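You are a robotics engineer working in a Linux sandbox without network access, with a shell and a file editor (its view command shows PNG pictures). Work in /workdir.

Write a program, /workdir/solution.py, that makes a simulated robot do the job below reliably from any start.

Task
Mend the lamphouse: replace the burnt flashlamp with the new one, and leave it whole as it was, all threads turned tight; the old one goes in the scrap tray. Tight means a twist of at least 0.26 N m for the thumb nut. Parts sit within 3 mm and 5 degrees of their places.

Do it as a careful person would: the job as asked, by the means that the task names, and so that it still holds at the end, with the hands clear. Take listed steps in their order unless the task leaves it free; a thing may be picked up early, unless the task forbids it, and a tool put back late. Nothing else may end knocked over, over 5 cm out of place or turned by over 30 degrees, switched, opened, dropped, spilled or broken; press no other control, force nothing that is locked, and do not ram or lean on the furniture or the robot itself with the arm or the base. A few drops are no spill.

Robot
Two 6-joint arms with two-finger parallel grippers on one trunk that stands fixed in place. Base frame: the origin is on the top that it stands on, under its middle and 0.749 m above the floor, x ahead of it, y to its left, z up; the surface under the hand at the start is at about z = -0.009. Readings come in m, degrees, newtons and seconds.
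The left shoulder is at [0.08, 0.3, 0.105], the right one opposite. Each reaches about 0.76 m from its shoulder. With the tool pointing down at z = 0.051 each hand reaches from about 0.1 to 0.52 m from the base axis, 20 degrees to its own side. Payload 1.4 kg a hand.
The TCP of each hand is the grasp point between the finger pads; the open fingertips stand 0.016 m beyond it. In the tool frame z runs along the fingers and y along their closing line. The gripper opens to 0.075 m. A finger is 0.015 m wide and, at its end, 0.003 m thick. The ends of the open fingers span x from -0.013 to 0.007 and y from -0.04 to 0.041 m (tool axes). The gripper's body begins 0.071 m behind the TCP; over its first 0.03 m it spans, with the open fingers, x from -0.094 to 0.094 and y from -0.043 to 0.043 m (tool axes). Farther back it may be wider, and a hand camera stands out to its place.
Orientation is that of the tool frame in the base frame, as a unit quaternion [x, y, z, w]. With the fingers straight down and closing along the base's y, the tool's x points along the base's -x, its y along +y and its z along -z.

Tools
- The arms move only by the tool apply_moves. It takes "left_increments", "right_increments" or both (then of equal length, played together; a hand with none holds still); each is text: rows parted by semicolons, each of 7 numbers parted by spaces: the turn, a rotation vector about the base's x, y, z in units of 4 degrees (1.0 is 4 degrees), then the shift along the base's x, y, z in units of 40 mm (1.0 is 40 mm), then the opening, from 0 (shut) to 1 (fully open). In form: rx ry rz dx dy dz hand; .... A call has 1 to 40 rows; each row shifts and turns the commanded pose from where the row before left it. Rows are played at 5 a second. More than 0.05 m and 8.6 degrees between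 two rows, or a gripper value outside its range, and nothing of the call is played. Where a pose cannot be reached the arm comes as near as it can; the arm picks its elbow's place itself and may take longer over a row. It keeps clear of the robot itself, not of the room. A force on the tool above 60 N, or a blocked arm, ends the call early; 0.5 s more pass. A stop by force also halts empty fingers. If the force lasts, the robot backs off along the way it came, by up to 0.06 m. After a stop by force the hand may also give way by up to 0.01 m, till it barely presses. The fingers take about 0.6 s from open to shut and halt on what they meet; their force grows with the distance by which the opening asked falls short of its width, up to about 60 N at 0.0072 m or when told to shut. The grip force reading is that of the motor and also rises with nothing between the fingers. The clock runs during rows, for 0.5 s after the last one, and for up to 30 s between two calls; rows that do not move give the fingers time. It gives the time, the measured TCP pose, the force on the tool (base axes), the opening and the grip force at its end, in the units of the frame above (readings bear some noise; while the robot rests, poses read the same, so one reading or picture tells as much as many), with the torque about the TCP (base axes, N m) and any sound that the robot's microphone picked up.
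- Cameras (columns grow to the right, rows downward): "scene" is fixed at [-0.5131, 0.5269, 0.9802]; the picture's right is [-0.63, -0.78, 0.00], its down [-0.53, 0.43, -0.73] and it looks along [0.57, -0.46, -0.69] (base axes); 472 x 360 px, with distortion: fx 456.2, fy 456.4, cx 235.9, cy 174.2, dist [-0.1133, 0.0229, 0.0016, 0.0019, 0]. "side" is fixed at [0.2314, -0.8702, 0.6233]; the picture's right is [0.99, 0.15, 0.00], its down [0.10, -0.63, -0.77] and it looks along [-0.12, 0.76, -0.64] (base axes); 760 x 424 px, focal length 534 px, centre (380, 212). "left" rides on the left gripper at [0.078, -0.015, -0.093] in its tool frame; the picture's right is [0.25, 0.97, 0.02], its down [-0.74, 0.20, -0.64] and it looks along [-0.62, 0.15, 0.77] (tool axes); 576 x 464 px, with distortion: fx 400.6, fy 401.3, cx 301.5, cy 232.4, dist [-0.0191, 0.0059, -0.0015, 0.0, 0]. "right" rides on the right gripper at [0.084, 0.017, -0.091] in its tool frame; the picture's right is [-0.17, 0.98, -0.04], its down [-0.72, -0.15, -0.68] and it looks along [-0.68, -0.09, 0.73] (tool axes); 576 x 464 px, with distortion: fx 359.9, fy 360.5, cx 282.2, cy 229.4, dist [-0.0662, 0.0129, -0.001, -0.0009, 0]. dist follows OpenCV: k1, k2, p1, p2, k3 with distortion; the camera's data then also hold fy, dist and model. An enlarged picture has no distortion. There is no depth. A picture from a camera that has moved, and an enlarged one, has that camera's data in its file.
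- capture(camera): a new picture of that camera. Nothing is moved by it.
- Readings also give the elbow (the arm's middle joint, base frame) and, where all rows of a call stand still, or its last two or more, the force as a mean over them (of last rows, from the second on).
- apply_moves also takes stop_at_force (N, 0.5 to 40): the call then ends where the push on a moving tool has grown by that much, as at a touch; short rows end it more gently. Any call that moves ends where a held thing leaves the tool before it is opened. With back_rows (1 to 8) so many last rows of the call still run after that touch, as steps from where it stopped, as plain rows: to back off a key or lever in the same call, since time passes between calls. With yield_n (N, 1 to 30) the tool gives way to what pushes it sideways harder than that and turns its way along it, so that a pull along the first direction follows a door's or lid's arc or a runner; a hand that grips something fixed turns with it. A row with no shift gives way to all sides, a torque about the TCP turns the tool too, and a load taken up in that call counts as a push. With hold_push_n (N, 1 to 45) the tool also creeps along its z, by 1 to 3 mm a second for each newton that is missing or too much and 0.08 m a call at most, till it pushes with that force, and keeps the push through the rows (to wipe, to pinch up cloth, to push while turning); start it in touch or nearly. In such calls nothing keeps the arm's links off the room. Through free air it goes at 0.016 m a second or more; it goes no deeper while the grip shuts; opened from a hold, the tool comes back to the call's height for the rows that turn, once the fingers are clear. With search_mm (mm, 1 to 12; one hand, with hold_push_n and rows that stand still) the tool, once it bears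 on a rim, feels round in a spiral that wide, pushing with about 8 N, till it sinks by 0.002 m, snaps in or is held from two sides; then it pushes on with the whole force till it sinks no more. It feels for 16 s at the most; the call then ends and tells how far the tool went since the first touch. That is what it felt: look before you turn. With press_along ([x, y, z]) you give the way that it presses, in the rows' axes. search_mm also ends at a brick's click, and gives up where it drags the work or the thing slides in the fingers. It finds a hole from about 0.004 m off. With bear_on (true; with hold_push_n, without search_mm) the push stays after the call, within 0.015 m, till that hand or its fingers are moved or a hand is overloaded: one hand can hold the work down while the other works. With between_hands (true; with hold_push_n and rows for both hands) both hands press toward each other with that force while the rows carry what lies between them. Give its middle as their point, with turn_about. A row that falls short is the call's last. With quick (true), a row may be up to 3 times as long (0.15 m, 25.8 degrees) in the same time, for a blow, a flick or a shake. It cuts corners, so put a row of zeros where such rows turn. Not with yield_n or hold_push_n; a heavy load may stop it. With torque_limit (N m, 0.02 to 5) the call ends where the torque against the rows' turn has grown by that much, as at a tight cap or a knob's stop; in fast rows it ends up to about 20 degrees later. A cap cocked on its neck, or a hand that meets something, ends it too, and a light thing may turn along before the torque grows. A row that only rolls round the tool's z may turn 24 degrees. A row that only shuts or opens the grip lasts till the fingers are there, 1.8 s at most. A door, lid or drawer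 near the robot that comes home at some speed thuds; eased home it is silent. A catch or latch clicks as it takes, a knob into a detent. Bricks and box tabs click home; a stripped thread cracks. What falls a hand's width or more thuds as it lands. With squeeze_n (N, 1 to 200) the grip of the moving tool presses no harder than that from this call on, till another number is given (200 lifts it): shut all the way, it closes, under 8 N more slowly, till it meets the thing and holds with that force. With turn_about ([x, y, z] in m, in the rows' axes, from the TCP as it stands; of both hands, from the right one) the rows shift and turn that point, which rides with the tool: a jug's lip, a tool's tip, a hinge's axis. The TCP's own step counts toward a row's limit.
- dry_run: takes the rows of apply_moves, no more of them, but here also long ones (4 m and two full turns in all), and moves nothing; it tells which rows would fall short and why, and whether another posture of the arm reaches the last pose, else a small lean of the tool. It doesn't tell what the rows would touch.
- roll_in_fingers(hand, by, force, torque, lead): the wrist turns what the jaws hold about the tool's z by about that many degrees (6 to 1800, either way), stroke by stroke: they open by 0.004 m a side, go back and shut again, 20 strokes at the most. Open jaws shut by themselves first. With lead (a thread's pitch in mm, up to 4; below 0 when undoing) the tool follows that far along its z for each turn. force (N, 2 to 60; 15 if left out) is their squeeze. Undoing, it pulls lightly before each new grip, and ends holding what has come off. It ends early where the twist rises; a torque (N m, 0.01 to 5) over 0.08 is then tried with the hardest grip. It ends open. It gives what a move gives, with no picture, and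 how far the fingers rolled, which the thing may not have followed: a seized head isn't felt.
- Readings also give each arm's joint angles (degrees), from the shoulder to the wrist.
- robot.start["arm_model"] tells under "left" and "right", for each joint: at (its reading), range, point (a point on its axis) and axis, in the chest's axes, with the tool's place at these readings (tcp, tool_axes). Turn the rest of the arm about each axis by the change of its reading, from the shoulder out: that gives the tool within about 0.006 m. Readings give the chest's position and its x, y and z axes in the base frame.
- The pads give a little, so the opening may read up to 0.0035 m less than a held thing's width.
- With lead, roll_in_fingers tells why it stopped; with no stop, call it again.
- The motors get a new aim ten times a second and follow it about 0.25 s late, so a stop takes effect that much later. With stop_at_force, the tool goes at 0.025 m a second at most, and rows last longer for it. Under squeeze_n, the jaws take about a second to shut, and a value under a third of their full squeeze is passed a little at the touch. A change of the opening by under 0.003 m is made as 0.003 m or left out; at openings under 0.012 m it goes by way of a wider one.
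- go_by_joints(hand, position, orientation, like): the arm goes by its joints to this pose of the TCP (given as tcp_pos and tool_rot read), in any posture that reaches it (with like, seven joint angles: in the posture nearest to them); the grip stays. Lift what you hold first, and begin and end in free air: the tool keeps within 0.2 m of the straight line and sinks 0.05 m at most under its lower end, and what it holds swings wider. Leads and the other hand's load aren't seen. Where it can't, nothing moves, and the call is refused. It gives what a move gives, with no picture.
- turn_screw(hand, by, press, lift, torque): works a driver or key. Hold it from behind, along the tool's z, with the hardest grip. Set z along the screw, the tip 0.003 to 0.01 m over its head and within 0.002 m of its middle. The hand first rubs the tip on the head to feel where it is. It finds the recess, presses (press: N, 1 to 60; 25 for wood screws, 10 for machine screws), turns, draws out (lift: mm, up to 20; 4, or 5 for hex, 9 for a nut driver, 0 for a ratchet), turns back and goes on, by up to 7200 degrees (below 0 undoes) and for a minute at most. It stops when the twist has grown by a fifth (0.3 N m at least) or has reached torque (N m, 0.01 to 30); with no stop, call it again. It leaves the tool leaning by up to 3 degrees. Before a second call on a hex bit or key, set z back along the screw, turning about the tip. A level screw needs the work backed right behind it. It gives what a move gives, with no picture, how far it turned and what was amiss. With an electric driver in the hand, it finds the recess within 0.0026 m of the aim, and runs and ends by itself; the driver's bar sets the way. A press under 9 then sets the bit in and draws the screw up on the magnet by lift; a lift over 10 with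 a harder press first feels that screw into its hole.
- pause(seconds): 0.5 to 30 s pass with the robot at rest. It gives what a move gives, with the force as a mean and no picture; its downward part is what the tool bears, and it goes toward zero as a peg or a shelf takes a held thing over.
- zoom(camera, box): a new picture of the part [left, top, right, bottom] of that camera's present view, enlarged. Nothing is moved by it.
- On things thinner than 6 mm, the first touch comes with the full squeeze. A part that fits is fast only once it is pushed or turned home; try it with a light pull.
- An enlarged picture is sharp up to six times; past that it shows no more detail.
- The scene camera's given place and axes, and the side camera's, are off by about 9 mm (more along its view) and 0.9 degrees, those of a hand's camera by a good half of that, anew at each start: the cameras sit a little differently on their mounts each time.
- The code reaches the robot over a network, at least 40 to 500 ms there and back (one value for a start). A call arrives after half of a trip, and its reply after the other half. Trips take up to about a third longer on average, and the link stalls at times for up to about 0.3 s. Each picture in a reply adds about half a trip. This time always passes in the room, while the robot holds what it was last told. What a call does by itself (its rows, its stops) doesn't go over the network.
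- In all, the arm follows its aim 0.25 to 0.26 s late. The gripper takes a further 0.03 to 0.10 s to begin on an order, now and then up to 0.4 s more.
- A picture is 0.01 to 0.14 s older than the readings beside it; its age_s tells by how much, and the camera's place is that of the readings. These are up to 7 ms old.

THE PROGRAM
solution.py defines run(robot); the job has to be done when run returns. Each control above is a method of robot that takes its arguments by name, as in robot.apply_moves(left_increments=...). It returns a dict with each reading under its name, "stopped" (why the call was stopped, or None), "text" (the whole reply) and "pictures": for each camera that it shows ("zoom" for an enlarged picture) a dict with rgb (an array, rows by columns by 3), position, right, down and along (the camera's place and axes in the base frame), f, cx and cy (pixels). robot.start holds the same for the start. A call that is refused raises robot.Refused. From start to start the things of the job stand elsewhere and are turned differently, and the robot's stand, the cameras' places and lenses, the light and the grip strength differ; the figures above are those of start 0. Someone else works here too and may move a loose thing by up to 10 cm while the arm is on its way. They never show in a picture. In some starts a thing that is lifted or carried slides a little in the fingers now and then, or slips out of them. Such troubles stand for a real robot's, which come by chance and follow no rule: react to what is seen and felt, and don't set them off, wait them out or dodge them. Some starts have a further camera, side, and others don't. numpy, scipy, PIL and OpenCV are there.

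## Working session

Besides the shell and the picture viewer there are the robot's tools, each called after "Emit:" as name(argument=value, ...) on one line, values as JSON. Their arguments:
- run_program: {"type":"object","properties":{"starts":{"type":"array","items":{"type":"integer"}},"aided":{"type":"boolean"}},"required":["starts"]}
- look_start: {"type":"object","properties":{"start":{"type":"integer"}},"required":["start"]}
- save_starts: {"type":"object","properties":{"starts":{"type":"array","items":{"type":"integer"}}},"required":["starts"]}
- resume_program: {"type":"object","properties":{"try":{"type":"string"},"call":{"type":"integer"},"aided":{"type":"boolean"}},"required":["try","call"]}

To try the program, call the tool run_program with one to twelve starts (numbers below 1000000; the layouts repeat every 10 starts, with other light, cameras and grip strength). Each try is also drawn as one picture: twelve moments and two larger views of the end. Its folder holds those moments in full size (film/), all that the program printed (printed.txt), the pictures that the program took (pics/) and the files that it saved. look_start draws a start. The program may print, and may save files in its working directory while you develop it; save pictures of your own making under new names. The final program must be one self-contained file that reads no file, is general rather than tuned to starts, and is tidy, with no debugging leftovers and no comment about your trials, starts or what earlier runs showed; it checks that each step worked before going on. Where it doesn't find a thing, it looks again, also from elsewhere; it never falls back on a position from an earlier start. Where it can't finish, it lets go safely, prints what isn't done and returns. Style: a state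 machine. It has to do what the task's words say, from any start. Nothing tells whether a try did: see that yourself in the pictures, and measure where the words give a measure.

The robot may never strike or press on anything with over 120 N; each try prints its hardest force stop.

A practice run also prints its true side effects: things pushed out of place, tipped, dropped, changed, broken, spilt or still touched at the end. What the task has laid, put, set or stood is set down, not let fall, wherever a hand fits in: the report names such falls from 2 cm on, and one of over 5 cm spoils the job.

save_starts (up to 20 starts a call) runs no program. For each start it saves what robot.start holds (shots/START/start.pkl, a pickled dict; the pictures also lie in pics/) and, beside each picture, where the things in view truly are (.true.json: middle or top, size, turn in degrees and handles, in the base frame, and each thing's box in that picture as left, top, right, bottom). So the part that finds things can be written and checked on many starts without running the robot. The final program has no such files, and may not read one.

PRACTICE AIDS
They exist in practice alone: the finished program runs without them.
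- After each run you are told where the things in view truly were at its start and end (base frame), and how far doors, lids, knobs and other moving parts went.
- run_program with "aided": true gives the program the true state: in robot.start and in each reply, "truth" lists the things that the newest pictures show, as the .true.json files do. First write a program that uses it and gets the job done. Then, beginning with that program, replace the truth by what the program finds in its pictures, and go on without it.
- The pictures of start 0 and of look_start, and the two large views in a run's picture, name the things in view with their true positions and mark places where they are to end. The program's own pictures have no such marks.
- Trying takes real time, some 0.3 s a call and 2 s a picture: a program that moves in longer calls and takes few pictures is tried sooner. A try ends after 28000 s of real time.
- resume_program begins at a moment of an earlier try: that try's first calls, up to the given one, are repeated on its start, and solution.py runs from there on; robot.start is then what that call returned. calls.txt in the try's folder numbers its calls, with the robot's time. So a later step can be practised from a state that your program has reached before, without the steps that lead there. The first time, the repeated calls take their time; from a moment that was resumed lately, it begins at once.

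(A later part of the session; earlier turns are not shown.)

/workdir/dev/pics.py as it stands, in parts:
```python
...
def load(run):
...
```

Emit:
run_program(starts=[40,41,42,43,44,45,46,47,48,49,34,8], aided=true)

```text
start 40: the program ran to its end; ended at 1248 s after 862 calls; force stops 0; side effects: none; picture: runs/018_start40/film.png
truly, at the start (base frame, m): lamphouse body middle [0.197, -0.145, 0.033], turned -71.0 degrees; new flashlamp middle [0.114, 0.125, 0.012], turned 58.0 degrees; reflector hood middle [0.197, -0.145, 0.04], turned -71.0 degrees; clamp plate middle [0.197, -0.145, 0.064], turned -71.0 degrees; thumb nut middle [0.169, -0.062, 0.073], turned 103.0 degrees; thumb nut middle [0.226, -0.227, 0.072], turned -31.0 degrees; scrap top [0.269, -0.371, -0.005], turned -78.0 degrees; scrap tray middle [0.269, -0.371, 0.005], turned -78.0 degrees; leaflet middle [0.379, -0.069, 0.124], turned -81.0 degrees; leaflet middle [0.567, 0.015, 0.124], turned 99.0 degrees; lamp cradle middle [0.114, 0.125, 0.001], turned -122.0 degrees; white flat box left lid wing middle [0.705, 0.168, -0.007], turned to 0.0 degrees (shut 90.0, open 0.0); cage parts tray middle [0.528, 0.611, 0.008], turned -81.0 degrees; white flat box lid flap middle [0.782, 0.275, -0.007], turned to 0.0 degrees (shut 90.0, open 0.0); white flat box left back ear middle [0.711, 0.062, -0.007], turned to 0.0 degrees (shut 90.0, open 0.0); white flat box lid middle [0.796, 0.179, -0.007], turned to 0.0 degrees (shut 90.0, open 0.0)
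truly, at the end (base frame, m): lamphouse body middle [0.198, -0.144, 0.033], turned -72.0 degrees; new flashlamp middle [0.198, -0.145, 0.04], turned 108.0 degrees; reflector hood middle [0.199, -0.145, 0.04], turned -72.0 degrees; clamp plate middle [0.198, -0.144, 0.064], turned -71.0 degrees; thumb nut middle [0.17, -0.062, 0.071], turned 41.0 degrees; thumb nut middle [0.226, -0.227, 0.071], turned 31.0 degrees; burnt flashlamp middle [0.269, -0.37, 0.001], turned 101.0 degrees; scrap top [0.268, -0.371, -0.005], turned -78.0 degrees; scrap tray middle [0.268, -0.371, 0.005], turned -78.0 degrees; yellow coax plug middle [0.273, -0.747, -0.002], turned -81.0 degrees; yellow coax lead middle [0.174, -0.788, -0.006]; lamp cradle middle [0.114, 0.125, 0.001], turned -122.0 degrees; yellow coax plug middle [0.281, -0.798, -0.002], turned -81.0 degrees; cage parts tray middle [0.528, 0.611, 0.008], turned -81.0 degrees
truly, parts that move: white flat box left lid wing turns from 90 (shut) to 0 (open) degrees: 0 at the start, 0 to 0 on the way, 0 at the end; white flat box lid flap turns from 90 (shut) to 0 (open) degrees: 0 at the start, 0 to 0 on the way, 0 at the end; white flat box left back ear turns from 90 (shut) to 0 (open) degrees: 0 at the start, 0 to 0 on the way, 0 at the end; white flat box lid turns from 90 (shut) to 0 (open) degrees: 0 at the start, 0 to 0 on the way, 0 at the end; white flat box left front ear turns from 90 (shut) to 0 (open) degrees: -0 at the start, -0 to -0 on the way, -0 at the end
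The lamphouse is mended.
sim 1248.0 calls 862 real 1534 cpu 67

start 41: the program ran to its end; ended at 1395 s after 981 calls; force stops 0; side effects: none; picture: runs/018_start41/film.png
truly, at the start (base frame, m): lamphouse body middle [0.182, 0.236, 0.028], turned -112.0 degrees; new flashlamp middle [0.244, 0.429, 0.009], turned 28.0 degrees; reflector hood middle [0.182, 0.236, 0.035], turned -112.0 degrees; clamp plate middle [0.182, 0.236, 0.057], turned -112.0 degrees; thumb nut middle [0.211, 0.309, 0.063], turned -112.0 degrees; thumb nut middle [0.152, 0.163, 0.064], turned 12.0 degrees; scrap top [0.163, -0.085, -0.006], turned -101.0 degrees; leaflet middle [0.378, 0.164, 0.123], turned -102.0 degrees; lamp cradle middle [0.244, 0.428, 0.0], turned -152.0 degrees; leaflet middle [0.584, 0.177, 0.123], turned 78.0 degrees; white tray middle [0.669, -0.435, 0.004], turned 78.0 degrees; scrap tray middle [0.163, -0.085, 0.004], turned -101.0 degrees; grating case middle [0.742, -0.183, 0.004], turned 161.0 degrees; yellow coax plug middle [0.04, -0.433, -0.002], turned -102.0 degrees; white flat box left front ear middle [0.69, -0.039, -0.008], turned to -0.0 degrees (shut 90.0, open 0.0); white flat box inner wall middle [0.778, -0.117, -0.008], turned to 0.0 degrees (shut 90.0, open 0.0)
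truly, at the end (base frame, m): lamphouse body middle [0.181, 0.236, 0.028], turned -112.0 degrees; new flashlamp middle [0.182, 0.236, 0.035], turned 68.0 degrees; reflector hood middle [0.182, 0.236, 0.035], turned -112.0 degrees; clamp plate middle [0.182, 0.235, 0.056], turned -112.0 degrees; thumb nut middle [0.211, 0.309, 0.063], turned 73.0 degrees; thumb nut middle [0.152, 0.163, 0.062], turned 3.0 degrees; burnt flashlamp middle [0.162, -0.085, 0.0], turned 79.0 degrees; scrap top [0.156, -0.083, -0.006], turned -101.0 degrees; lamp cradle middle [0.244, 0.429, 0.0], turned -152.0 degrees; yellow coax plug middle [0.04, -0.433, -0.002], turned -102.0 degrees; yellow coax plug middle [0.029, -0.483, -0.002], turned -102.0 degrees; yellow coax lead middle [-0.067, -0.437, -0.007]; leaflet middle [0.378, 0.164, 0.123], turned -102.0 degrees; scrap tray middle [0.156, -0.083, 0.004], turned -101.0 degrees
truly, parts that move: white flat box left front ear turns from 90 (shut) to 0 (open) degrees: -0 at the start, -0 to -0 on the way, -0 at the end; white flat box inner wall turns from 90 (shut) to 0 (open) degrees: 0 at the start, 0 to 0 on the way, 0 at the end; white flat box left lid wing turns from 90 (shut) to 0 (open) degrees: 0 at the start, 0 to 0 on the way, 0 at the end
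The lamphouse is mended.
sim 1395.1 calls 981 real 1631 cpu 69

start 42: the program ran to its end; ended at 1441 s after 961 calls; force stops 0; side effects: none; picture: runs/018_start42/film.png
truly, at the start (base frame, m): lamphouse body middle [0.153, 0.0, 0.036], turned -82.0 degrees; new flashlamp middle [0.186, 0.252, 0.015], turned 129.0 degrees; reflector hood middle [0.153, 0.0, 0.044], turned -82.0 degrees; clamp plate middle [0.153, 0.0, 0.068], turned -82.0 degrees; thumb nut middle [0.14, 0.089, 0.078], turned -164.0 degrees; thumb nut middle [0.166, -0.088, 0.077], turned 45.0 degrees; scrap top [0.239, -0.321, -0.002], turned -78.0 degrees; lamp cradle middle [0.187, 0.252, 0.004], turned -51.0 degrees; scrap tray middle [0.239, -0.321, 0.007], turned -78.0 degrees; leaflet middle [0.353, -0.034, 0.127], turned -81.0 degrees; leaflet middle [0.541, 0.052, 0.127], turned 99.0 degrees; cage parts tray middle [0.443, 0.607, 0.012], turned -112.0 degrees; white flat box left lid wing middle [0.677, 0.206, -0.005], turned to 0.0 degrees (shut 90.0, open 0.0)
truly, at the end (base frame, m): lamphouse body middle [0.152, 0.0, 0.036], turned -82.0 degrees; new flashlamp middle [0.152, 0.0, 0.044], turned 98.0 degrees; reflector hood middle [0.152, 0.0, 0.044], turned -82.0 degrees; clamp plate middle [0.152, 0.0, 0.068], turned -82.0 degrees; thumb nut middle [0.14, 0.088, 0.076], turned -146.0 degrees; thumb nut middle [0.165, -0.088, 0.076], turned -133.0 degrees; burnt flashlamp middle [0.238, -0.322, 0.004], turned -77.0 degrees; scrap top [0.239, -0.321, -0.002], turned -78.0 degrees; scrap tray middle [0.239, -0.321, 0.007], turned -78.0 degrees; lamp cradle middle [0.187, 0.252, 0.004], turned -51.0 degrees; yellow coax plug middle [0.252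, -0.712, 0.001], turned -81.0 degrees; yellow coax lead middle [0.154, -0.754, -0.003]; cage parts tray middle [0.443, 0.607, 0.012], turned -112.0 degrees; yellow coax plug middle [0.26, -0.763, 0.001], turned -81.0 degrees; cage plate middle [0.089, 0.856, 0.0], turned -77.0 degrees
truly, parts that move: white flat box left lid wing turns from 90 (shut) to 0 (open) degrees: 0 at the start, 0 to 0 on the way, 0 at the end; white flat box lid flap turns from 90 (shut) to 0 (open) degrees: 0 at the start, 0 to 0 on the way, 0 at the end; white flat box left front ear turns from 90 (shut) to 0 (open) degrees: -0 at the start, -0 to -0 on the way, -0 at the end
The lamphouse is mended.
sim 1441.3 calls 961 real 1617 cpu 83

start 43: the program ran to its end; ended at 1361 s after 951 calls; force stops 0; side effects: none; picture: runs/018_start43/film.png
truly, at the start (base frame, m): lamphouse body middle [0.16, 0.123, 0.04], turned -100.0 degrees; new flashlamp middle [0.212, 0.374, 0.018], turned 72.0 degrees; reflector hood middle [0.16, 0.123, 0.048], turned -100.0 degrees; clamp plate middle [0.16, 0.123, 0.073], turned -100.0 degrees; thumb nut middle [0.175, 0.213, 0.082], turned 171.0 degrees; thumb nut middle [0.145, 0.033, 0.08], turned -100.0 degrees; scrap top [0.18, -0.135, 0.0], turned -96.0 degrees; lamp cradle middle [0.213, 0.374, 0.007], turned -108.0 degrees; leaflet middle [0.389, 0.102, 0.129], turned -101.0 degrees; scrap tray middle [0.18, -0.135, 0.01], turned -96.0 degrees; leaflet middle [0.595, 0.117, 0.129], turned 79.0 degrees; white flat box left front ear middle [0.703, -0.098, -0.002], turned to -0.0 degrees (shut 90.0, open 0.0); white tray middle [0.67, -0.544, 0.011], turned 52.0 degrees; grating case middle [0.774, -0.256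, 0.011], turned -160.0 degrees; yellow coax plug middle [0.057, -0.498, 0.003], turned -101.0 degrees; white flat box inner wall middle [0.792, -0.174, -0.002], turned to 0.0 degrees (shut 90.0, open 0.0)
truly, at the end (base frame, m): lamphouse body middle [0.161, 0.125, 0.04], turned -108.0 degrees; new flashlamp middle [0.161, 0.125, 0.048], turned -108.0 degrees; reflector hood middle [0.162, 0.126, 0.048], turned -109.0 degrees; clamp plate middle [0.161, 0.126, 0.073], turned -109.0 degrees; thumb nut middle [0.19, 0.212, 0.08], turned 47.0 degrees; thumb nut middle [0.132, 0.038, 0.08], turned 68.0 degrees; burnt flashlamp middle [0.18, -0.134, 0.007], turned -97.0 degrees; scrap top [0.179, -0.134, 0.0], turned -96.0 degrees; yellow coax plug middle [0.057, -0.498, 0.003], turned -101.0 degrees; lamp cradle middle [0.212, 0.374, 0.007], turned -108.0 degrees; yellow coax plug middle [0.047, -0.549, 0.003], turned -101.0 degrees; yellow coax lead middle [-0.05, -0.503, -0.001]; scrap tray middle [0.179, -0.134, 0.01], turned -96.0 degrees; leaflet middle [0.389, 0.102, 0.129], turned -101.0 degrees
truly, parts that move: white flat box left front ear turns from 90 (shut) to 0 (open) degrees: -0 at the start, -0 to -0 on the way, -0 at the end; white flat box inner wall turns from 90 (shut) to 0 (open) degrees: 0 at the start, 0 to 0 on the way, 0 at the end
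While trying to tighten the first thumb nut: the lamphouse turns along with the first thumb nut.
The lamphouse is mended.
sim 1361.3 calls 951 real 1633 cpu 72

start 44: the program ran to its end; ended at 1490 s after 941 calls; force stops 0; side effects: none; picture: runs/018_start44/film.png
truly, at the start (base frame, m): 
truly, at the end (base frame, m): lamphouse body middle [0.214, 0.113, 0.035], turned -100.0 degrees; new flashlamp middle [0.214, 0.112, 0.042], turned -100.0 degrees; reflector hood middle [0.214, 0.113, 0.042], turned -100.0 degrees; clamp plate middle [0.214, 0.112, 0.063], turned -100.0 degrees; thumb nut middle [0.227, 0.193, 0.07], turned -50.0 degrees; thumb nut middle [0.2, 0.033, 0.07], turned -66.0 degrees; burnt flashlamp middle [0.188, -0.207, 0.006], turned -95.0 degrees; scrap top [0.186, -0.205, 0.0], turned -95.0 degrees; yellow coax plug middle [0.076, -0.575, 0.003], turned -100.0 degrees; lamp cradle middle [0.275, 0.338, 0.006], turned -103.0 degrees; yellow coax plug middle [0.067, -0.626, 0.003], turned -100.0 degrees; yellow coax lead middle [-0.03, -0.583, -0.001]; scrap tray middle [0.186, -0.205, 0.009], turned -95.0 degrees
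truly, parts that move: white flat box left front ear turns from 90 (shut) to 0 (open) degrees: -0 at the start, -0 to -0 on the way, -0 at the end; white flat box inner wall turns from 90 (shut) to 0 (open) degrees: 0 at the start, 0 to 0 on the way, 0 at the end; white flat box left side turns from 90 (shut) to 0 (open) degrees: -0 at the start, -0 to -0 on the way, -0 at the end; white flat box wall top turns from 90 (shut) to 0 (open) degrees: -0 at the start, -0 to -0 on the way, -0 at the end
The lamphouse is mended.
sim 1489.4 calls 941 real 1756 cpu 92

start 45: the program ran to its end; ended at 1381 s after 1085 calls; force stops 0; side effects: none; picture: runs/018_start45/film.png
truly, at the start (base frame, m): lamphouse body middle [0.186, 0.088, 0.034], turned -91.0 degrees; new flashlamp middle [0.187, 0.361, 0.015], turned 99.0 degrees; reflector hood middle [0.186, 0.088, 0.041], turned -91.0 degrees; clamp plate middle [0.186, 0.089, 0.063], turned -91.0 degrees; thumb nut middle [0.188, 0.169, 0.069], turned -91.0 degrees; thumb nut middle [0.185, 0.008, 0.07], turned 151.0 degrees; scrap top [0.206, -0.189, 0.0], turned -92.0 degrees; lamp cradle middle [0.187, 0.361, 0.005], turned -81.0 degrees; scrap tray middle [0.206, -0.189, 0.01], turned -92.0 degrees; leaflet middle [0.378, 0.084, 0.128], turned -92.0 degrees; leaflet middle [0.579, 0.13, 0.128], turned 88.0 degrees; yellow coax plug middle [0.144, -0.561, 0.003], turned -92.0 degrees; white tray middle [0.765, -0.458, 0.011], turned 88.0 degrees; yellow coax plug middle [0.142, -0.613, 0.003], turned -92.0 degrees
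truly, at the end (base frame, m): lamphouse body middle [0.188, 0.091, 0.034], turned -100.0 degrees; new flashlamp middle [0.188, 0.091, 0.041], turned -100.0 degrees; reflector hood middle [0.189, 0.091, 0.041], turned -100.0 degrees; clamp plate middle [0.187, 0.091, 0.063], turned -100.0 degrees; thumb nut middle [0.201, 0.17, 0.069], turned -106.0 degrees; thumb nut middle [0.174, 0.012, 0.069], turned -162.0 degrees; burnt flashlamp middle [0.207, -0.19, 0.006], turned -93.0 degrees; scrap top [0.207, -0.189, 0.0], turned -92.0 degrees; yellow coax plug middle [0.144, -0.561, 0.003], turned -92.0 degrees; lamp cradle middle [0.187, 0.361, 0.005], turned -81.0 degrees; yellow coax plug middle [0.142, -0.613, 0.003], turned -92.0 degrees; yellow coax lead middle [0.04, -0.583, -0.002]; scrap tray middle [0.207, -0.189, 0.01], turned -92.0 degrees; leaflet middle [0.378, 0.084, 0.128], turned -92.0 degrees
truly, parts that move: white flat box left front ear turns from 90 (shut) to 0 (open) degrees: -0 at the start, -0 to -0 on the way, -0 at the end; white flat box left lid wing turns from 90 (shut) to 0 (open) degrees: 0 at the start, 0 to 0 on the way, 0 at the end
While trying to fit the reflector hood: the aim has moved.
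While trying to fit the reflector hood: the reflector hood doesn't sit right.
While trying to level the clamp plate: the lamphouse turns along with the second thumb nut.
The lamphouse is mended.
sim 1381.3 calls 1085 real 1798 cpu 103

start 46: the program ran to its end; ended at 1098 s after 895 calls; force stops 0; side effects: none; picture: runs/018_start46/film.png
truly, at the start (base frame, m): lamphouse body middle [0.231, 0.127, 0.038], turned -105.0 degrees; new flashlamp middle [0.25, 0.413, 0.016], turned 79.0 degrees; reflector hood middle [0.231, 0.127, 0.046], turned -105.0 degrees; clamp plate middle [0.231, 0.127, 0.071], turned -105.0 degrees; thumb nut middle [0.254, 0.215, 0.078], turned -105.0 degrees; thumb nut middle [0.208, 0.039, 0.079], turned -126.0 degrees; scrap top [0.189, -0.157, -0.001], turned -94.0 degrees; lamp cradle middle [0.251, 0.412, 0.006], turned -101.0 degrees; leaflet middle [0.395, 0.089, 0.127], turned -101.0 degrees; scrap tray middle [0.189, -0.157, 0.009], turned -94.0 degrees; leaflet middle [0.6, 0.105, 0.127], turned 79.0 degrees; white flat box left front ear middle [0.71, -0.109, -0.004], turned to -0.0 degrees (shut 90.0, open 0.0); grating case middle [0.783, -0.252, 0.008], turned 172.0 degrees; yellow coax plug middle [0.067, -0.513, 0.002], turned -101.0 degrees; white tray middle [0.742, -0.517, 0.011], turned 112.0 degrees; white flat box inner wall middle [0.799, -0.185, -0.004], turned to 0.0 degrees (shut 90.0, open 0.0)
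truly, at the end (base frame, m): lamphouse body middle [0.231, 0.127, 0.038], turned -105.0 degrees; new flashlamp middle [0.231, 0.127, 0.046], turned -104.0 degrees; reflector hood middle [0.231, 0.127, 0.046], turned -105.0 degrees; clamp plate middle [0.231, 0.127, 0.071], turned -105.0 degrees; thumb nut middle [0.254, 0.215, 0.078], turned -143.0 degrees; thumb nut middle [0.208, 0.039, 0.078], turned 58.0 degrees; burnt flashlamp middle [0.192, -0.157, 0.005], turned -94.0 degrees; scrap top [0.194, -0.157, -0.001], turned -94.0 degrees; yellow coax plug middle [0.067, -0.513, 0.002], turned -101.0 degrees; lamp cradle middle [0.249, 0.413, 0.006], turned -101.0 degrees; yellow coax plug middle [0.057, -0.564, 0.002], turned -101.0 degrees; yellow coax lead middle [-0.04, -0.519, -0.003]; scrap tray middle [0.194, -0.157, 0.009], turned -94.0 degrees
truly, parts that move: white flat box left front ear turns from 90 (shut) to 0 (open) degrees: -0 at the start, -0 to -0 on the way, -0 at the end; white flat box inner wall turns from 90 (shut) to 0 (open) degrees: 0 at the start, 0 to 0 on the way, 0 at the end
While trying to screw on the second thumb nut: the aim has moved.
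The lamphouse is mended.
sim 1098.2 calls 895 real 1330 cpu 78

start 47: the program ran to its end; ended at 1338 s after 951 calls; force stops 0; side effects: none; picture: runs/018_start47/film.png
truly, at the start (base frame, m): lamphouse body middle [0.135, 0.062, 0.032], turned -102.0 degrees; new flashlamp middle [0.196, 0.397, 0.011], turned 110.0 degrees; reflector hood middle [0.135, 0.062, 0.04], turned -102.0 degrees; clamp plate middle [0.135, 0.062, 0.064], turned -102.0 degrees; thumb nut middle [0.154, 0.147, 0.071], turned -102.0 degrees; thumb nut middle [0.116, -0.024, 0.072], turned 102.0 degrees; scrap top [0.207, -0.234, -0.005], turned -93.0 degrees; lamp cradle middle [0.196, 0.396, 0.001], turned -70.0 degrees; scrap tray middle [0.207, -0.234, 0.005], turned -93.0 degrees; leaflet middle [0.373, 0.061, 0.123], turned -91.0 degrees; leaflet middle [0.573, 0.112, 0.123], turned 89.0 degrees; white tray middle [0.773, -0.471, 0.007], turned 89.0 degrees; grating case middle [0.814, -0.25, 0.005], turned 125.0 degrees
truly, at the end (base frame, m): lamphouse body middle [0.131, 0.063, 0.032], turned -104.0 degrees; new flashlamp middle [0.132, 0.063, 0.04], turned -104.0 degrees; reflector hood middle [0.132, 0.064, 0.04], turned -105.0 degrees; clamp plate middle [0.131, 0.063, 0.063], turned -104.0 degrees; thumb nut middle [0.153, 0.148, 0.071], turned 125.0 degrees; thumb nut middle [0.11, -0.021, 0.071], turned -143.0 degrees; burnt flashlamp middle [0.206, -0.234, 0.001], turned -92.0 degrees; scrap top [0.207, -0.234, -0.005], turned -93.0 degrees; lamp cradle middle [0.196, 0.396, 0.001], turned -70.0 degrees; yellow coax plug middle [0.155, -0.59, -0.002], turned -91.0 degrees; yellow coax plug middle [0.154, -0.642, -0.002], turned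 -91.0 degrees; yellow coax lead middle [0.051, -0.614, -0.007]; scrap tray middle [0.207, -0.234, 0.005], turned -93.0 degrees
truly, parts that move: white flat box left front ear turns from 90 (shut) to 0 (open) degrees: -0 at the start, -0 to -0 on the way, -0 at the end
While trying to fit the new flashlamp: the new flashlamp doesn't sit right.
The lamphouse is mended.
sim 1337.5 calls 951 real 1513 cpu 80

start 48: the program ran to its end; ended at 1314 s after 881 calls; force stops 0; side effects: none; picture: runs/018_start48/film.png
truly, at the start (base frame, m): lamphouse body middle [0.207, 0.04, 0.037], turned -103.0 degrees; new flashlamp middle [0.285, 0.358, 0.017], turned 132.0 degrees; reflector hood middle [0.207, 0.04, 0.044], turned -103.0 degrees; clamp plate middle [0.207, 0.04, 0.067], turned -103.0 degrees; thumb nut middle [0.226, 0.122, 0.076], turned 125.0 degrees; thumb nut middle [0.187, -0.042, 0.075], turned 174.0 degrees; scrap top [0.198, -0.227, 0.001], turned -91.0 degrees; lamp cradle middle [0.285, 0.358, 0.007], turned -48.0 degrees; scrap tray middle [0.198, -0.227, 0.011], turned -91.0 degrees; leaflet middle [0.381, 0.045, 0.13], turned -96.0 degrees; leaflet middle [0.584, 0.08, 0.13], turned 84.0 degrees; white flat box left front ear middle [0.713, -0.124, -0.002], turned to -0.0 degrees (shut 90.0, open 0.0); grating case middle [0.807, -0.316, 0.01], turned 129.0 degrees; yellow coax plug middle [0.109, -0.585, 0.004], turned -96.0 degrees; white flat box inner wall middle [0.809, -0.191, -0.002], turned to 0.0 degrees (shut 90.0, open 0.0); white flat box left side middle [0.724, -0.017, -0.002], turned to -0.0 degrees (shut 90.0, open 0.0)
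truly, at the end (base frame, m): lamphouse body middle [0.204, 0.041, 0.037], turned -104.0 degrees; new flashlamp middle [0.204, 0.041, 0.044], turned -104.0 degrees; reflector hood middle [0.204, 0.041, 0.044], turned -104.0 degrees; clamp plate middle [0.204, 0.042, 0.067], turned -104.0 degrees; thumb nut middle [0.224, 0.123, 0.074], turned 113.0 degrees; thumb nut middle [0.183, -0.04, 0.074], turned 40.0 degrees; burnt flashlamp middle [0.197, -0.227, 0.007], turned -90.0 degrees; scrap top [0.192, -0.227, 0.001], turned -91.0 degrees; yellow coax plug middle [0.109, -0.585, 0.004], turned -96.0 degrees; lamp cradle middle [0.281, 0.355, 0.007], turned -49.0 degrees; yellow coax plug middle [0.104, -0.636, 0.004], turned -96.0 degrees; yellow coax lead middle [0.003, -0.6, 0.0]; scrap tray middle [0.192, -0.227, 0.011], turned -91.0 degrees
truly, parts that move: white flat box left front ear turns from 90 (shut) to 0 (open) degrees: -0 at the start, -0 to -0 on the way, -0 at the end; white flat box inner wall turns from 90 (shut) to 0 (open) degrees: 0 at the start, 0 to 0 on the way, 0 at the end; white flat box left side turns from 90 (shut) to 0 (open) degrees: -0 at the start, -0 to -0 on the way, -0 at the end; white flat box left lid wing turns from 90 (shut) to 0 (open) degrees: 0 at the start, 0 to 0 on the way, 0 at the end
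The lamphouse is mended.
sim 1313.7 calls 881 real 1499 cpu 79

start 49: the program ran to its end; ended at 1094 s after 794 calls; force stops 0; side effects: none; picture: runs/018_start49/film.png
truly, at the start (base frame, m): lamphouse body middle [0.236, 0.177, 0.037], turned -107.0 degrees; new flashlamp middle [0.23, 0.421, 0.015], turned 56.0 degrees; reflector hood middle [0.236, 0.177, 0.045], turned -107.0 degrees; clamp plate middle [0.236, 0.177, 0.07], turned -107.0 degrees; thumb nut middle [0.262, 0.264, 0.078], turned 35.0 degrees; thumb nut middle [0.209, 0.09, 0.078], turned 35.0 degrees; scrap top [0.168, -0.105, -0.002], turned -105.0 degrees; lamp cradle middle [0.23, 0.421, 0.005], turned -124.0 degrees; leaflet middle [0.395, 0.125, 0.127], turned -105.0 degrees; scrap tray middle [0.168, -0.105, 0.007], turned -105.0 degrees; white tray middle [0.627, -0.511, 0.008], turned 103.0 degrees; leaflet middle [0.601, 0.127, 0.127], turned 75.0 degrees; grating case middle [0.732, -0.283, 0.008], turned 138.0 degrees; white flat box left front ear middle [0.696, -0.094, -0.005], turned to -0.0 degrees (shut 90.0, open 0.0); yellow coax plug middle [0.027, -0.455, 0.001], turned -105.0 degrees; white flat box inner wall middle [0.78, -0.175, -0.005], turned to 0.0 degrees (shut 90.0, open 0.0)
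truly, at the end (base frame, m): lamphouse body middle [0.235, 0.177, 0.037], turned -107.0 degrees; new flashlamp middle [0.235, 0.177, 0.045], turned 73.0 degrees; reflector hood middle [0.235, 0.177, 0.045], turned -107.0 degrees; clamp plate middle [0.236, 0.177, 0.07], turned -107.0 degrees; thumb nut middle [0.262, 0.264, 0.077], turned -4.0 degrees; thumb nut middle [0.209, 0.09, 0.077], turned -10.0 degrees; burnt flashlamp middle [0.168, -0.104, 0.004], turned 75.0 degrees; scrap top [0.168, -0.105, -0.002], turned -105.0 degrees; lamp cradle middle [0.23, 0.421, 0.005], turned -124.0 degrees; yellow coax plug middle [0.027, -0.455, 0.001], turned -105.0 degrees; yellow coax plug middle [0.014, -0.505, 0.001], turned -105.0 degrees; yellow coax lead middle [-0.08, -0.453, -0.003]; scrap tray middle [0.168, -0.105, 0.007], turned -105.0 degrees; leaflet middle [0.395, 0.125, 0.127], turned -105.0 degrees
truly, parts that move: white flat box left front ear turns from 90 (shut) to 0 (open) degrees: -0 at the start, -0 to -0 on the way, -0 at the end; white flat box inner wall turns from 90 (shut) to 0 (open) degrees: 0 at the start, 0 to 0 on the way, 0 at the end; white flat box wall top turns from 90 (shut) to 0 (open) degrees: -0 at the start, -0 to -0 on the way, -0 at the end
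The lamphouse is mended.
sim 1093.5 calls 794 real 1281 cpu 64

start 34: the program ran to its end; ended at 1263 s after 1000 calls; force stops 0; side effects: none; picture: runs/018_start34/film.png
truly, at the start (base frame, m): 
truly, at the end (base frame, m): lamphouse body middle [0.203, 0.113, 0.035], turned -107.0 degrees; new flashlamp middle [0.203, 0.112, 0.042], turned -107.0 degrees; reflector hood middle [0.203, 0.114, 0.042], turned -107.0 degrees; clamp plate middle [0.203, 0.112, 0.064], turned -107.0 degrees; thumb nut middle [0.226, 0.19, 0.07], turned 48.0 degrees; thumb nut middle [0.18, 0.035, 0.07], turned 28.0 degrees; burnt flashlamp middle [0.194, -0.207, 0.006], turned -94.0 degrees; scrap top [0.189, -0.206, 0.0], turned -94.0 degrees; yellow coax plug middle [0.076, -0.575, 0.003], turned -100.0 degrees; lamp cradle middle [0.273, 0.338, 0.006], turned -102.0 degrees; yellow coax plug middle [0.067, -0.626, 0.003], turned -100.0 degrees; yellow coax lead middle [-0.03, -0.583, -0.001]; scrap tray middle [0.189, -0.206, 0.009], turned -94.0 degrees
truly, parts that move: white flat box left front ear turns from 90 (shut) to 0 (open) degrees: -0 at the start, -0 to -0 on the way, -0 at the end; white flat box inner wall turns from 90 (shut) to 0 (open) degrees: 0 at the start, 0 to 0 on the way, 0 at the end; white flat box left side turns from 90 (shut) to 0 (open) degrees: -0 at the start, -0 to -0 on the way, -0 at the end; white flat box wall top turns from 90 (shut) to 0 (open) degrees: -0 at the start, -0 to -0 on the way, -0 at the end
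While trying to tighten the first thumb nut: the lamphouse turns along with the first thumb nut.
The lamphouse is mended.
sim 1262.7 calls 1000 real 1619 cpu 95

start 8: the program ran to its end; ended at 1515 s after 988 calls; force stops 0; side effects: none; picture: runs/018_start8/film.png
truly, at the start (base frame, m): lamphouse body middle [0.207, 0.04, 0.037], turned -103.0 degrees; new flashlamp middle [0.285, 0.358, 0.017], turned 132.0 degrees; reflector hood middle [0.207, 0.04, 0.044], turned -103.0 degrees; clamp plate middle [0.207, 0.04, 0.067], turned -103.0 degrees; thumb nut middle [0.226, 0.122, 0.076], turned 125.0 degrees; thumb nut middle [0.187, -0.042, 0.075], turned 174.0 degrees; scrap top [0.198, -0.227, 0.001], turned -91.0 degrees; lamp cradle middle [0.285, 0.358, 0.007], turned -48.0 degrees; scrap tray middle [0.198, -0.227, 0.011], turned -91.0 degrees; leaflet middle [0.381, 0.045, 0.13], turned -96.0 degrees; leaflet middle [0.584, 0.08, 0.13], turned 84.0 degrees; white flat box left front ear middle [0.713, -0.124, -0.002], turned to -0.0 degrees (shut 90.0, open 0.0); grating case middle [0.807, -0.316, 0.01], turned 129.0 degrees; yellow coax plug middle [0.109, -0.585, 0.004], turned -96.0 degrees; white flat box inner wall middle [0.809, -0.191, -0.002], turned to 0.0 degrees (shut 90.0, open 0.0); white flat box left side middle [0.724, -0.017, -0.002], turned to -0.0 degrees (shut 90.0, open 0.0)
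truly, at the end (base frame, m): lamphouse body middle [0.222, 0.041, 0.037], turned -103.0 degrees; reflector hood middle [0.223, 0.041, 0.044], turned -103.0 degrees; clamp plate middle [0.223, 0.041, 0.067], turned -103.0 degrees; thumb nut middle [0.241, 0.123, 0.074], turned 135.0 degrees; thumb nut middle [0.204, -0.041, 0.074], turned -76.0 degrees; burnt flashlamp middle [0.196, -0.228, 0.007], turned -90.0 degrees; scrap top [0.198, -0.227, 0.001], turned -91.0 degrees; yellow coax plug middle [0.109, -0.585, 0.004], turned -96.0 degrees; lamp cradle middle [0.284, 0.358, 0.007], turned -48.0 degrees; yellow coax plug middle [0.104, -0.636, 0.004], turned -96.0 degrees; yellow coax lead middle [0.003, -0.6, 0.0]; scrap tray middle [0.198, -0.227, 0.011], turned -91.0 degrees
truly, parts that move: white flat box left front ear turns from 90 (shut) to 0 (open) degrees: -0 at the start, -0 to -0 on the way, -0 at the end; white flat box inner wall turns from 90 (shut) to 0 (open) degrees: 0 at the start, 0 to 0 on the way, 0 at the end; white flat box left side turns from 90 (shut) to 0 (open) degrees: -0 at the start, -0 to -0 on the way, -0 at the end
While trying to level the clamp plate: the lamphouse turns along with the second thumb nut.
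The lamphouse is mended.
sim 1514.9 calls 988 real 1837 cpu 85
```

```bash
cd /workdir; python3 dev/tw.py '018*' | cut -c1-150; python3 dev/tr.py '018*' | grep -v '^##' | cut -c1-200; ls runs/018_start34/film
```

```text
## 018_start34
  undo -16 -16 -17; -18 -16 -12;
  0.18@717 h0 1.18 n 39 max0 5 : -5 -1 0 -1 0 2 14 6 0 10 | 19 (0.27 0.35) [-0.6 0. -0.3 -0.3 0. ] [-1 2 1] end h-0.60
  0.42@788 h0 1.01 n 42 max0 8 : -1 4 14 13 15 4 -1 25 30 31 19 SPUN (0.27 0.35) [-2.1 2.2 0.3 -0.7 -1.3] [ 1 -1 0]
  0.42@868 h0 -0.00 n 2 max0  : 44 44 (0.39 0.65) [ 0.1 -0.3 0.5 -0. -0.4] [0 0 4] end h0.72
  0.42@903 h0 -0.00 n 12 max0  : 6 11 13 12 20 24 25 35 39 | 39 53 (0.57 0.64) [-3.2 -0.2 1.7 -0. -0.3] [-1 -3 0] end h-0.27
  0.42@962 h0 0.00 n 2 max0  : 42 43 (0.36 0.66) [ 0.8 -0.5 0.4 -0. -0.3] [0 0 3] end h0.65
## 018_start40
  undo -16 -16 -17; -13 -12 -18;
  0.18@617 h0 1.05 n 34 max0 13 : 1 1 -2 -2 -7 -6 -2 -5 1 0 13 19 (0.19 0.41) [-0.3 0.2 -0. -0.4 0.1] [0 1 0] end h-0.08
  0.42@673 h0 0.97 n 36 max0 6 : 4 3 9 7 20 22 34 | 24 31 33 45 (0.46 0.61) [-0. 0. 0.5 -0.2 -0.2] [-2 3 0] end h-0.25
  0.42@752 h0 0.04 n 26 max0 19 : 20 22 28 31 34 38 35 20 0 30 40 51 (0.50 0.82) [-2.7 0.6 0.3 -0.3 -0.7] [ 1 0 -1] end h-0.28
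  0.42@809 h0 0.00 n 19 max0 11 : 4 3 10 7 11 11 8 13 15 31 69 85 (0.90 1.19) [ 2.2 0.1 3.1 -0. 0.2] [-2 1 0] end h-0.76
## 018_start41
  undo -14 -14 -16; -11 -11 -14;
  0.18@759 h0 1.19 n 52 max0 10 : 7 8 13 7 12 14 16 11 15 12 17 18 (0.24 0.35) [-0.1 0.1 -0.1 0.2 -0.2] [0 2 3] end h-0.29
  0.42@840 h0 0.92 n 39 max0 15 : -2 -2 | 3 3 2 7 24 33 34 38 42 (0.48 0.62) [ 0.8 -0.1 -0.1 -0.1 -0.2] [-3 1 -1] end h0.01
  0.42@908 h0 0.00 n 13 max0 17 : 22 26 24 28 25 32 30 36 35 38 38 42 (0.43 0.57) [-0.6 -0.1 1.2 0.2 0.1] [1 2 2] end h-0.44
  0.42@950 h0 0.21 n 2 max0  : 51 50 (0.45 0.70) [-0. -0.5 0.7 0.2 -0. ] [ 0 -1 3] end h0.36
## 018_start42
  undo -15 -16 -12; -14 -16 -21;
  0.18@754 h0 1.33 n 43 max0 5 : -4 2 2 -1 3 | 8 17 5 -7 30 39 (0.40 0.56) [-3.5 0.2 -0.4 0.3 -0.2] [0 1 3] end h-0.02
  0.42@833 h0 0.91 n 35 max0 3 : 1 -5 0 1 -1 17 17 26 30 38 41 47 (0.41 0.69) [ 0.5 -0.7 0.6 -0. 0.7] [ 0 2 -1] end h-0.12
  0.42@895 h0 0.01 n 8 max0  : 11 16 18 20 29 33 38 49 (0.47 0.65) [-0.7 0.2 0.6 0.1 0.1] [-1 -2 0] end h-0.03
  0.42@928 h0 0.03 n 2 max0  : 35 50 (0.52 0.62) [ 0.3 -0.4 0.3 -0.3 0.1] [0 1 2] end h0.01
## 018_start43
  undo -21 -14 -17; -21 -15 -16;
  0.18@692 h0 1.05 n 31 max0 3 : 4 1 1 4 4 4 -1 2 2 7 17 20 (0.20 0.32) [ 0. -1.2 0.1 -0. 0.5] [-1 -2 0] end h-0.39
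  0.42@748 h0 1.17 n 38 max0 5 : 0 -3 -4 -1 -1 1 8 27 30 40 43 SPUN (0.51 0.50) [ 0.2 -0.3 -1.1 0.1 -0.8] [ 2 0 -4]
  0.42@831 h0 -0.00 n 3 max0  : 24 55 69 (0.66 0.86) [-1.7 -2.4 0. -0.3 0.1] [2 0 2] end h-0.63
  0.42@867 h0 0.00 n 9 max0  : 1 2 5 11 24 24 28 37 52 (0.61 0.68) [-1.8 0.9 1.2 -0.1 0.5] [ 0 -2 -1] end h-0.20
  0.42@914 h0 -0.00 n 3 max0  : 27 59 79 (0.75 0.97) [-0.6 -1.1 0.8 -0.2 0.4] [ 0 -1 1] end h-0.52
## 018_start44
  undo -11 -8 -11; -12 -14 -15;
  0.18@691 h0 1.22 n 51 max0 5 : 4 6 13 10 14 12 15 14 14 15 18 20 (0.23 0.34) [ 0.7 -0.6 1.7 0.4 -0.1] [-1 1 0] end h-0.23
  0.42@777 h0 0.68 n 36 max0 4 : 3 4 2 1 5 18 24 32 34 38 41 51 (0.49 0.64) [ 1.2 -0.3 0.8 0.1 -0.2] [0 0 2] end h0.06
  0.42@841 h0 -0.00 n 19 max0 14 : 18 12 16 21 24 29 31 35 32 37 40 47 (0.50 0.69) [-1.1 -1.3 2.3 0.3 -0.4] [ 0 -1 2] end h-0.51
  0.42@885 h0 0.16 n 17 max0 12 : 9 8 19 18 23 21 26 30 35 38 40 44 (0.57 0.67) [ 0.9 -0.6 1.1 0.2 -0.1] [0 0 3] end h0.05
## 018_start45
  undo -17 -11 -14; -12 -13 -13;
  0.18@753 h0 1.14 n 14 max0 -2 : -8 3 -2 0 1 1 4 4 7 9 19 SPUN (0.18 0.34) [ 1.9 -0.2 0.1 -0. -0.1] [-1 -1 0]
  0.18@797 h0 0.46 n 2 max0  : 16 24 (0.23 0.39) [-1.2 0.2 1.1 -0. -0.3] [ 0 -1 0] end h1.11
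  0.42@849 h0 1.02 n 66 max0 5 : 11 | 10 19 18 21 12 6 26 31 43 43 (0.45 0.50) [-2. 0.3 0.1 0.1 -0.4] [ 0 -2 4] end h0.58
  0.42@1000 h0 0.58 n 5 max0  : 26 30 37 41 43 (0.42 0.59) [ 1.3 0.4 0.2 0.2 -0.3] [-1 -2 2] end h0.36
  0.42@1047 h0 0.18 n 3 max0  : 28 41 46 (0.50 0.57) [-2.7 -0.2 0.6 0.2 -0.2] [-2 -1 0] end h0.37
## 018_start46
  undo -15 -18 -14; -18 -9 -15;
  0.18@692 h0 0.99 n 35 max0 12 : 3 4 3 2 -3 -2 -1 -1 5 12 15 21 (0.17 0.48) [-0.9 0. 1.4 0.3 -0.1] [-1 0 -1] end h-0.32
  0.42@750 h0 1.18 n 44 max0 5 : 0 -2 -2 4 | 11 15 20 19 26 37 45 (0.38 0.67) [-0.9 -0.2 0.7 0.5 0.4] [ 2 -1 1] end h-0.07
  0.42@824 h0 -0.00 n 15 max0 16 : 12 17 22 28 30 37 31 16 2 29 42 50 (0.45 0.71) [-3. 0. 1.5 0.3 -0.8] [ 0 -1 0] end h-0.33
  0.42@863 h0 0.00 n 2 max0  : 38 51 (0.45 0.71) [-0.3 -0. 0.4 0. 0.2] [1 0 1] end h-0.15
## 018_start47
  undo -18 -16 -17; -19 -21 -19;
  0.18@762 h0 1.09 n 31 max0 8 : 3 4 0 1 -3 2 1 2 2 | 18 21 (0.16 0.45) [ 1.2 -0.1 1.2 -0. 0.2] [ 1 -1 1] end h0.05
  0.42@825 h0 1.16 n 35 max0 6 : 6 5 3 4 1 6 9 24 37 33 38 52 (0.51 0.69) [-0.2 -0.6 -1. -0.2 -0.6] [0 0 0] end h0.05
  0.42@883 h0 0.17 n 11 max0  : 4 7 9 18 27 28 37 19 26 45 44 (0.42 0.70) [ 2.9 -0.7 1.4 0.1 0.7] [-1 0 0] end h-0.17
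  0.42@918 h0 0.09 n 3 max0  : 17 48 65 (0.62 0.83) [ 0.4 -1.4 -0.9 -0.1 0.4] [0 0 3] end h0.07
## 018_start48
  undo -14 -15 -16; -18 -18 -12;
  0.18@707 h0 1.08 n 29 max0 7 : -1 | 5 6 3 7 0 -2 -1 5 18 27 (0.29 0.47) [ 0. -1.1 0.9 -0. -0.2] [0 0 0] end h0.30
  0.42@757 h0 0.32 n 35 max0 10 : 2 1 1 1 0 4 18 25 29 34 39 45 (0.45 0.66) [ 0.3 -1. 0.2 0.2 -0.3] [ 0 -1 0] end h0.75
  0.42@815 h0 0.16 n 12 max0  : 8 11 7 4 5 8 13 21 23 29 37 46 (0.47 0.76) [ 0.7 -0.7 1.3 0.1 0.2] [-1 -1 0] end h0.29
  0.42@849 h0 0.00 n 2 max0  : 42 60 (0.52 0.84) [-0.1 -1. -0.1 0.2 0.3] [ 1 -2 -1] end h-0.61
## 018_start49
  undo -11 -8 -13; -16 -9 -14;
  0.18@613 h0 1.27 n 31 max0 7 : 2 3 5 0 4 0 0 3 2 6 17 25 (0.24 0.48) [ 0.8 -0.7 0.2 0.5 0.1] [-2 1 0] end h-0.12
  0.42@665 h0 1.30 n 38 max0 10 : -5 -1 2 0 -5 3 7 20 23 29 37 46 (0.48 0.60) [ 0.3 -0.2 -0.2 0. -0.5] [2 0 1] end h0.17
  0.42@727 h0 0.05 n 12 max0  : 3 11 14 14 21 24 25 27 32 19 46 53 (0.49 0.72) [-0.1 -0.4 1.3 0.1 0.6] [0 0 0] end h0.07
  0.42@761 h0 -0.00 n 2 max0  : 48 61 (0.59 0.77) [-0. -0.3 1.3 -0.4 0.6] [ 2 -1 1] end h0.07
## 018_start8
  undo -14 -12 -15; -19 -19 -14;
  0.18@694 h0 1.06 n 37 max0 3 : -1 1 -2 0 0 -3 1 0 7 | 25 SPUN (0.26 0.35) [ 0.2 2.1 0.7 -0.3 -0.1] [0 1 0]
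  0.18@767 h0 0.00 n 2 max0  : 43 59 (0.57 0.77) [-6.9 -1.3 1.5 -0.1 -1.3] [-1 0 0] end h1.19
  0.42@820 h0 1.14 n 31 max0 9 : 3 5 | 2 4 3 4 | 3 7 85 91 (1.03 1.10) [-4. 0.4 -0.2 0.3 -0.5] [ 2 -1 2] end h-0.12
  0.42@908 h0 0.00 n 3 max0  : 21 56 88 (0.92 0.98) [ 3. -0.4 1.9 -0.1 0.2] [3 3 2] end h0.64
  0.42@951 h0 0.36 n 2 max0  : 36 93 (0.99 1.02) [-1.7 -0.9 1.3 -0. 0.4] [ 0 -2 -2] end h-0.08
   848 MOVE lamphouse body [217. 112.  35.]->[207. 112.  35.] dyaw -7 hand 86
   848 MOVE thumb nut [207.  31.  74.]->[188.  33.  70.] dyaw -9 hand 152
   849 TROUBLE the lamphouse turns along with the first thumb nut
   802 TROUBLE the lamphouse turns along with the first thumb nut
   843 MOVE lamphouse body [160. 123.  40.]->[161. 123.  40.] dyaw -5 hand 108
   411 TROUBLE the aim has moved
   778 MOVE lamphouse body [186.  88.  34.]->[185.  91.  34.] dyaw -5 hand 95
   779 TROUBLE the lamphouse turns along with the second thumb nut
   587 TROUBLE the aim has moved
   751 MOVE lamphouse body [207.  40.  37.]->[215.  42.  37.] dyaw -3 hand 107
   751 MOVE thumb nut [225. 122.  86.]->[237. 123.  75.] dyaw 24 hand 176
   752 TROUBLE the lamphouse turns along with the second thumb nut
   796 MOVE lamphouse body [215.  42.  37.]->[222.  40.  37.] dyaw 6 hand 94
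00_0s.png
01_48s.png
02_87s.png
03_137s.png
04_198s.png
05_309s.png
06_427s.png
07_617s.png
08_725s.png
09_893s.png
10_1042s.png
11_1263s.png
```

```bash
cd /workdir; cat dev/tt.py; python3 - <<'EOF'
import pickle
L=pickle.load(open('runs/018_start42/log.pkl','rb'))
print([t for t in L[760][2]['truth'] if t['name']=='thumb nut'])
for n in range(752,800):
    print(n,L[n][0][:5],[(t['centre'][2],t['yaw']) for t in L[n][2].get('truth',[]) if t['name']=='thumb nut'],end=' | ')
EOF
```

```text
# python3 dev/tt.py run name from to : truth of a thing whenever it changes
import sys,pickle,re,numpy as np
run='/workdir/runs/'+sys.argv[1]; L=pickle.load(open(run+'/log.pkl','rb')); n0=int(re.match(r'\[(\d+)',open(run+'/dbg.txt').read()).group(1)); n0=0 if n0<=5 else n0; seen=[]; st={}
for n,(nm,kw,r) in enumerate(L,n0):
    st.update(r)
    if int(sys.argv[3])<=n<=int(sys.argv[4]):
        ts=[(tuple(int(round(x*1000)) for x in t['centre']),t['yaw'],t['tilt']) for t in r.get('truth',[]) if sys.argv[2] in t['name'] and 'centre' in t]
        new=[t for t in ts if t not in seen[-3:]]
        if new: print(n,*new,'gaps %.1f %.1f'%(st['left_finger_gap']*1000,st['right_finger_gap']*1000)); seen+=new
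[{'name': 'thumb nut', 'centre': [0.14, 0.088, 0.077], 'size': [0.028, 0.028, 0.017], 'yaw': -87.0, 'tilt': 0, 'foot_top_z': [0.068, 0.085]}, {'name': 'thumb nut', 'centre': [0.165, -0.088, 0.077], 'size': [0.028, 0.028, 0.017], 'yaw': 5.0, 'tilt': 0, 'foot_top_z': [0.069, 0.086]}]
752 apply [(0.077, -87.0), (0.077, 5.0)] | 753 apply [(0.077, -87.0), (0.077, 5.0)] | 754 captu [(0.077, -87.0), (0.077, 5.0)] | 755 dry_r [(0.077, -87.0), (0.077, 5.0)] | 756 apply [(0.077, -87.0), (0.077, 5.0)] | 757 captu [(0.077, -87.0), (0.077, 5.0)] | 758 apply [(0.077, -87.0), (0.077, 5.0)] | 759 captu [(0.077, -87.0), (0.077, 5.0)] | 760 apply [(0.077, -87.0), (0.077, 5.0)] | 761 captu [(0.077, -87.0), (0.077, 5.0)] | 762 apply [(0.077, -87.0), (0.077, 5.0)] | 763 apply [(0.077, -87.0), (0.077, 5.0)] | 764 apply [(0.077, -87.0), (0.077, 5.0)] | 765 apply [(0.077, -87.0), (0.077, 5.0)] | 766 apply [(0.077, -87.0), (0.077, 5.0)] | 767 apply [(0.077, -87.0), (0.077, 1.0)] | 768 apply [(0.077, -87.0), (0.077, -4.0)] | 769 apply [(0.077, -87.0), (0.077, -20.0)] | 770 apply [(0.077, -87.0), (0.077, -34.0)] | 771 apply [(0.077, -87.0), (0.077, -48.0)] | 772 apply [(0.077, -87.0), (0.077, -64.0)] | 773 apply [(0.077, -87.0), (0.077, -78.0)] | 774 apply [(0.077, -87.0), (0.077, -94.0)] | 775 apply [(0.077, -87.0), (0.077, -109.0)] | 776 apply [(0.077, -87.0), (0.077, -124.0)] | 777 apply [(0.077, -87.0), (0.077, -139.0)] | 778 apply [(0.077, -87.0), (0.077, -154.0)] | 779 apply [(0.077, -87.0), (0.077, -169.0)] | 780 apply [(0.077, -87.0), (0.077, 176.0)] | 781 apply [(0.077, -87.0), (0.077, 162.0)] | 782 apply [(0.077, -87.0), (0.076, 146.0)] | 783 apply [(0.077, -87.0), (0.076, 131.0)] | 784 apply [(0.077, -87.0), (0.076, 121.0)] | 785 apply [(0.077, -87.0), (0.076, 121.0)] | 786 apply [(0.077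, -87.0), (0.076, 121.0)] | 787 captu [(0.077, -87.0), (0.076, 121.0)] | 788 apply [(0.077, -87.0), (0.076, 121.0)] | 789 apply [(0.077, -87.0), (0.076, 121.0)] | 790 apply [(0.077, -87.0), (0.076, 117.0)] | 791 apply [(0.077, -87.0), (0.076, 102.0)] | 792 apply [(0.077, -87.0), (0.076, 87.0)] | 793 apply [(0.077, -87.0), (0.076, 73.0)] | 794 apply [(0.077, -87.0), (0.076, 58.0)] | 795 apply [(0.077, -87.0), (0.076, 43.0)] | 796 apply [(0.077, -87.0), (0.076, 27.0)] | 797 apply [(0.077, -87.0), (0.076, 13.0)] | 798 apply [(0.077, -87.0), (0.076, -3.0)] | 799 apply [(0.077, -87.0), (0.076, -18.0)] | 
```

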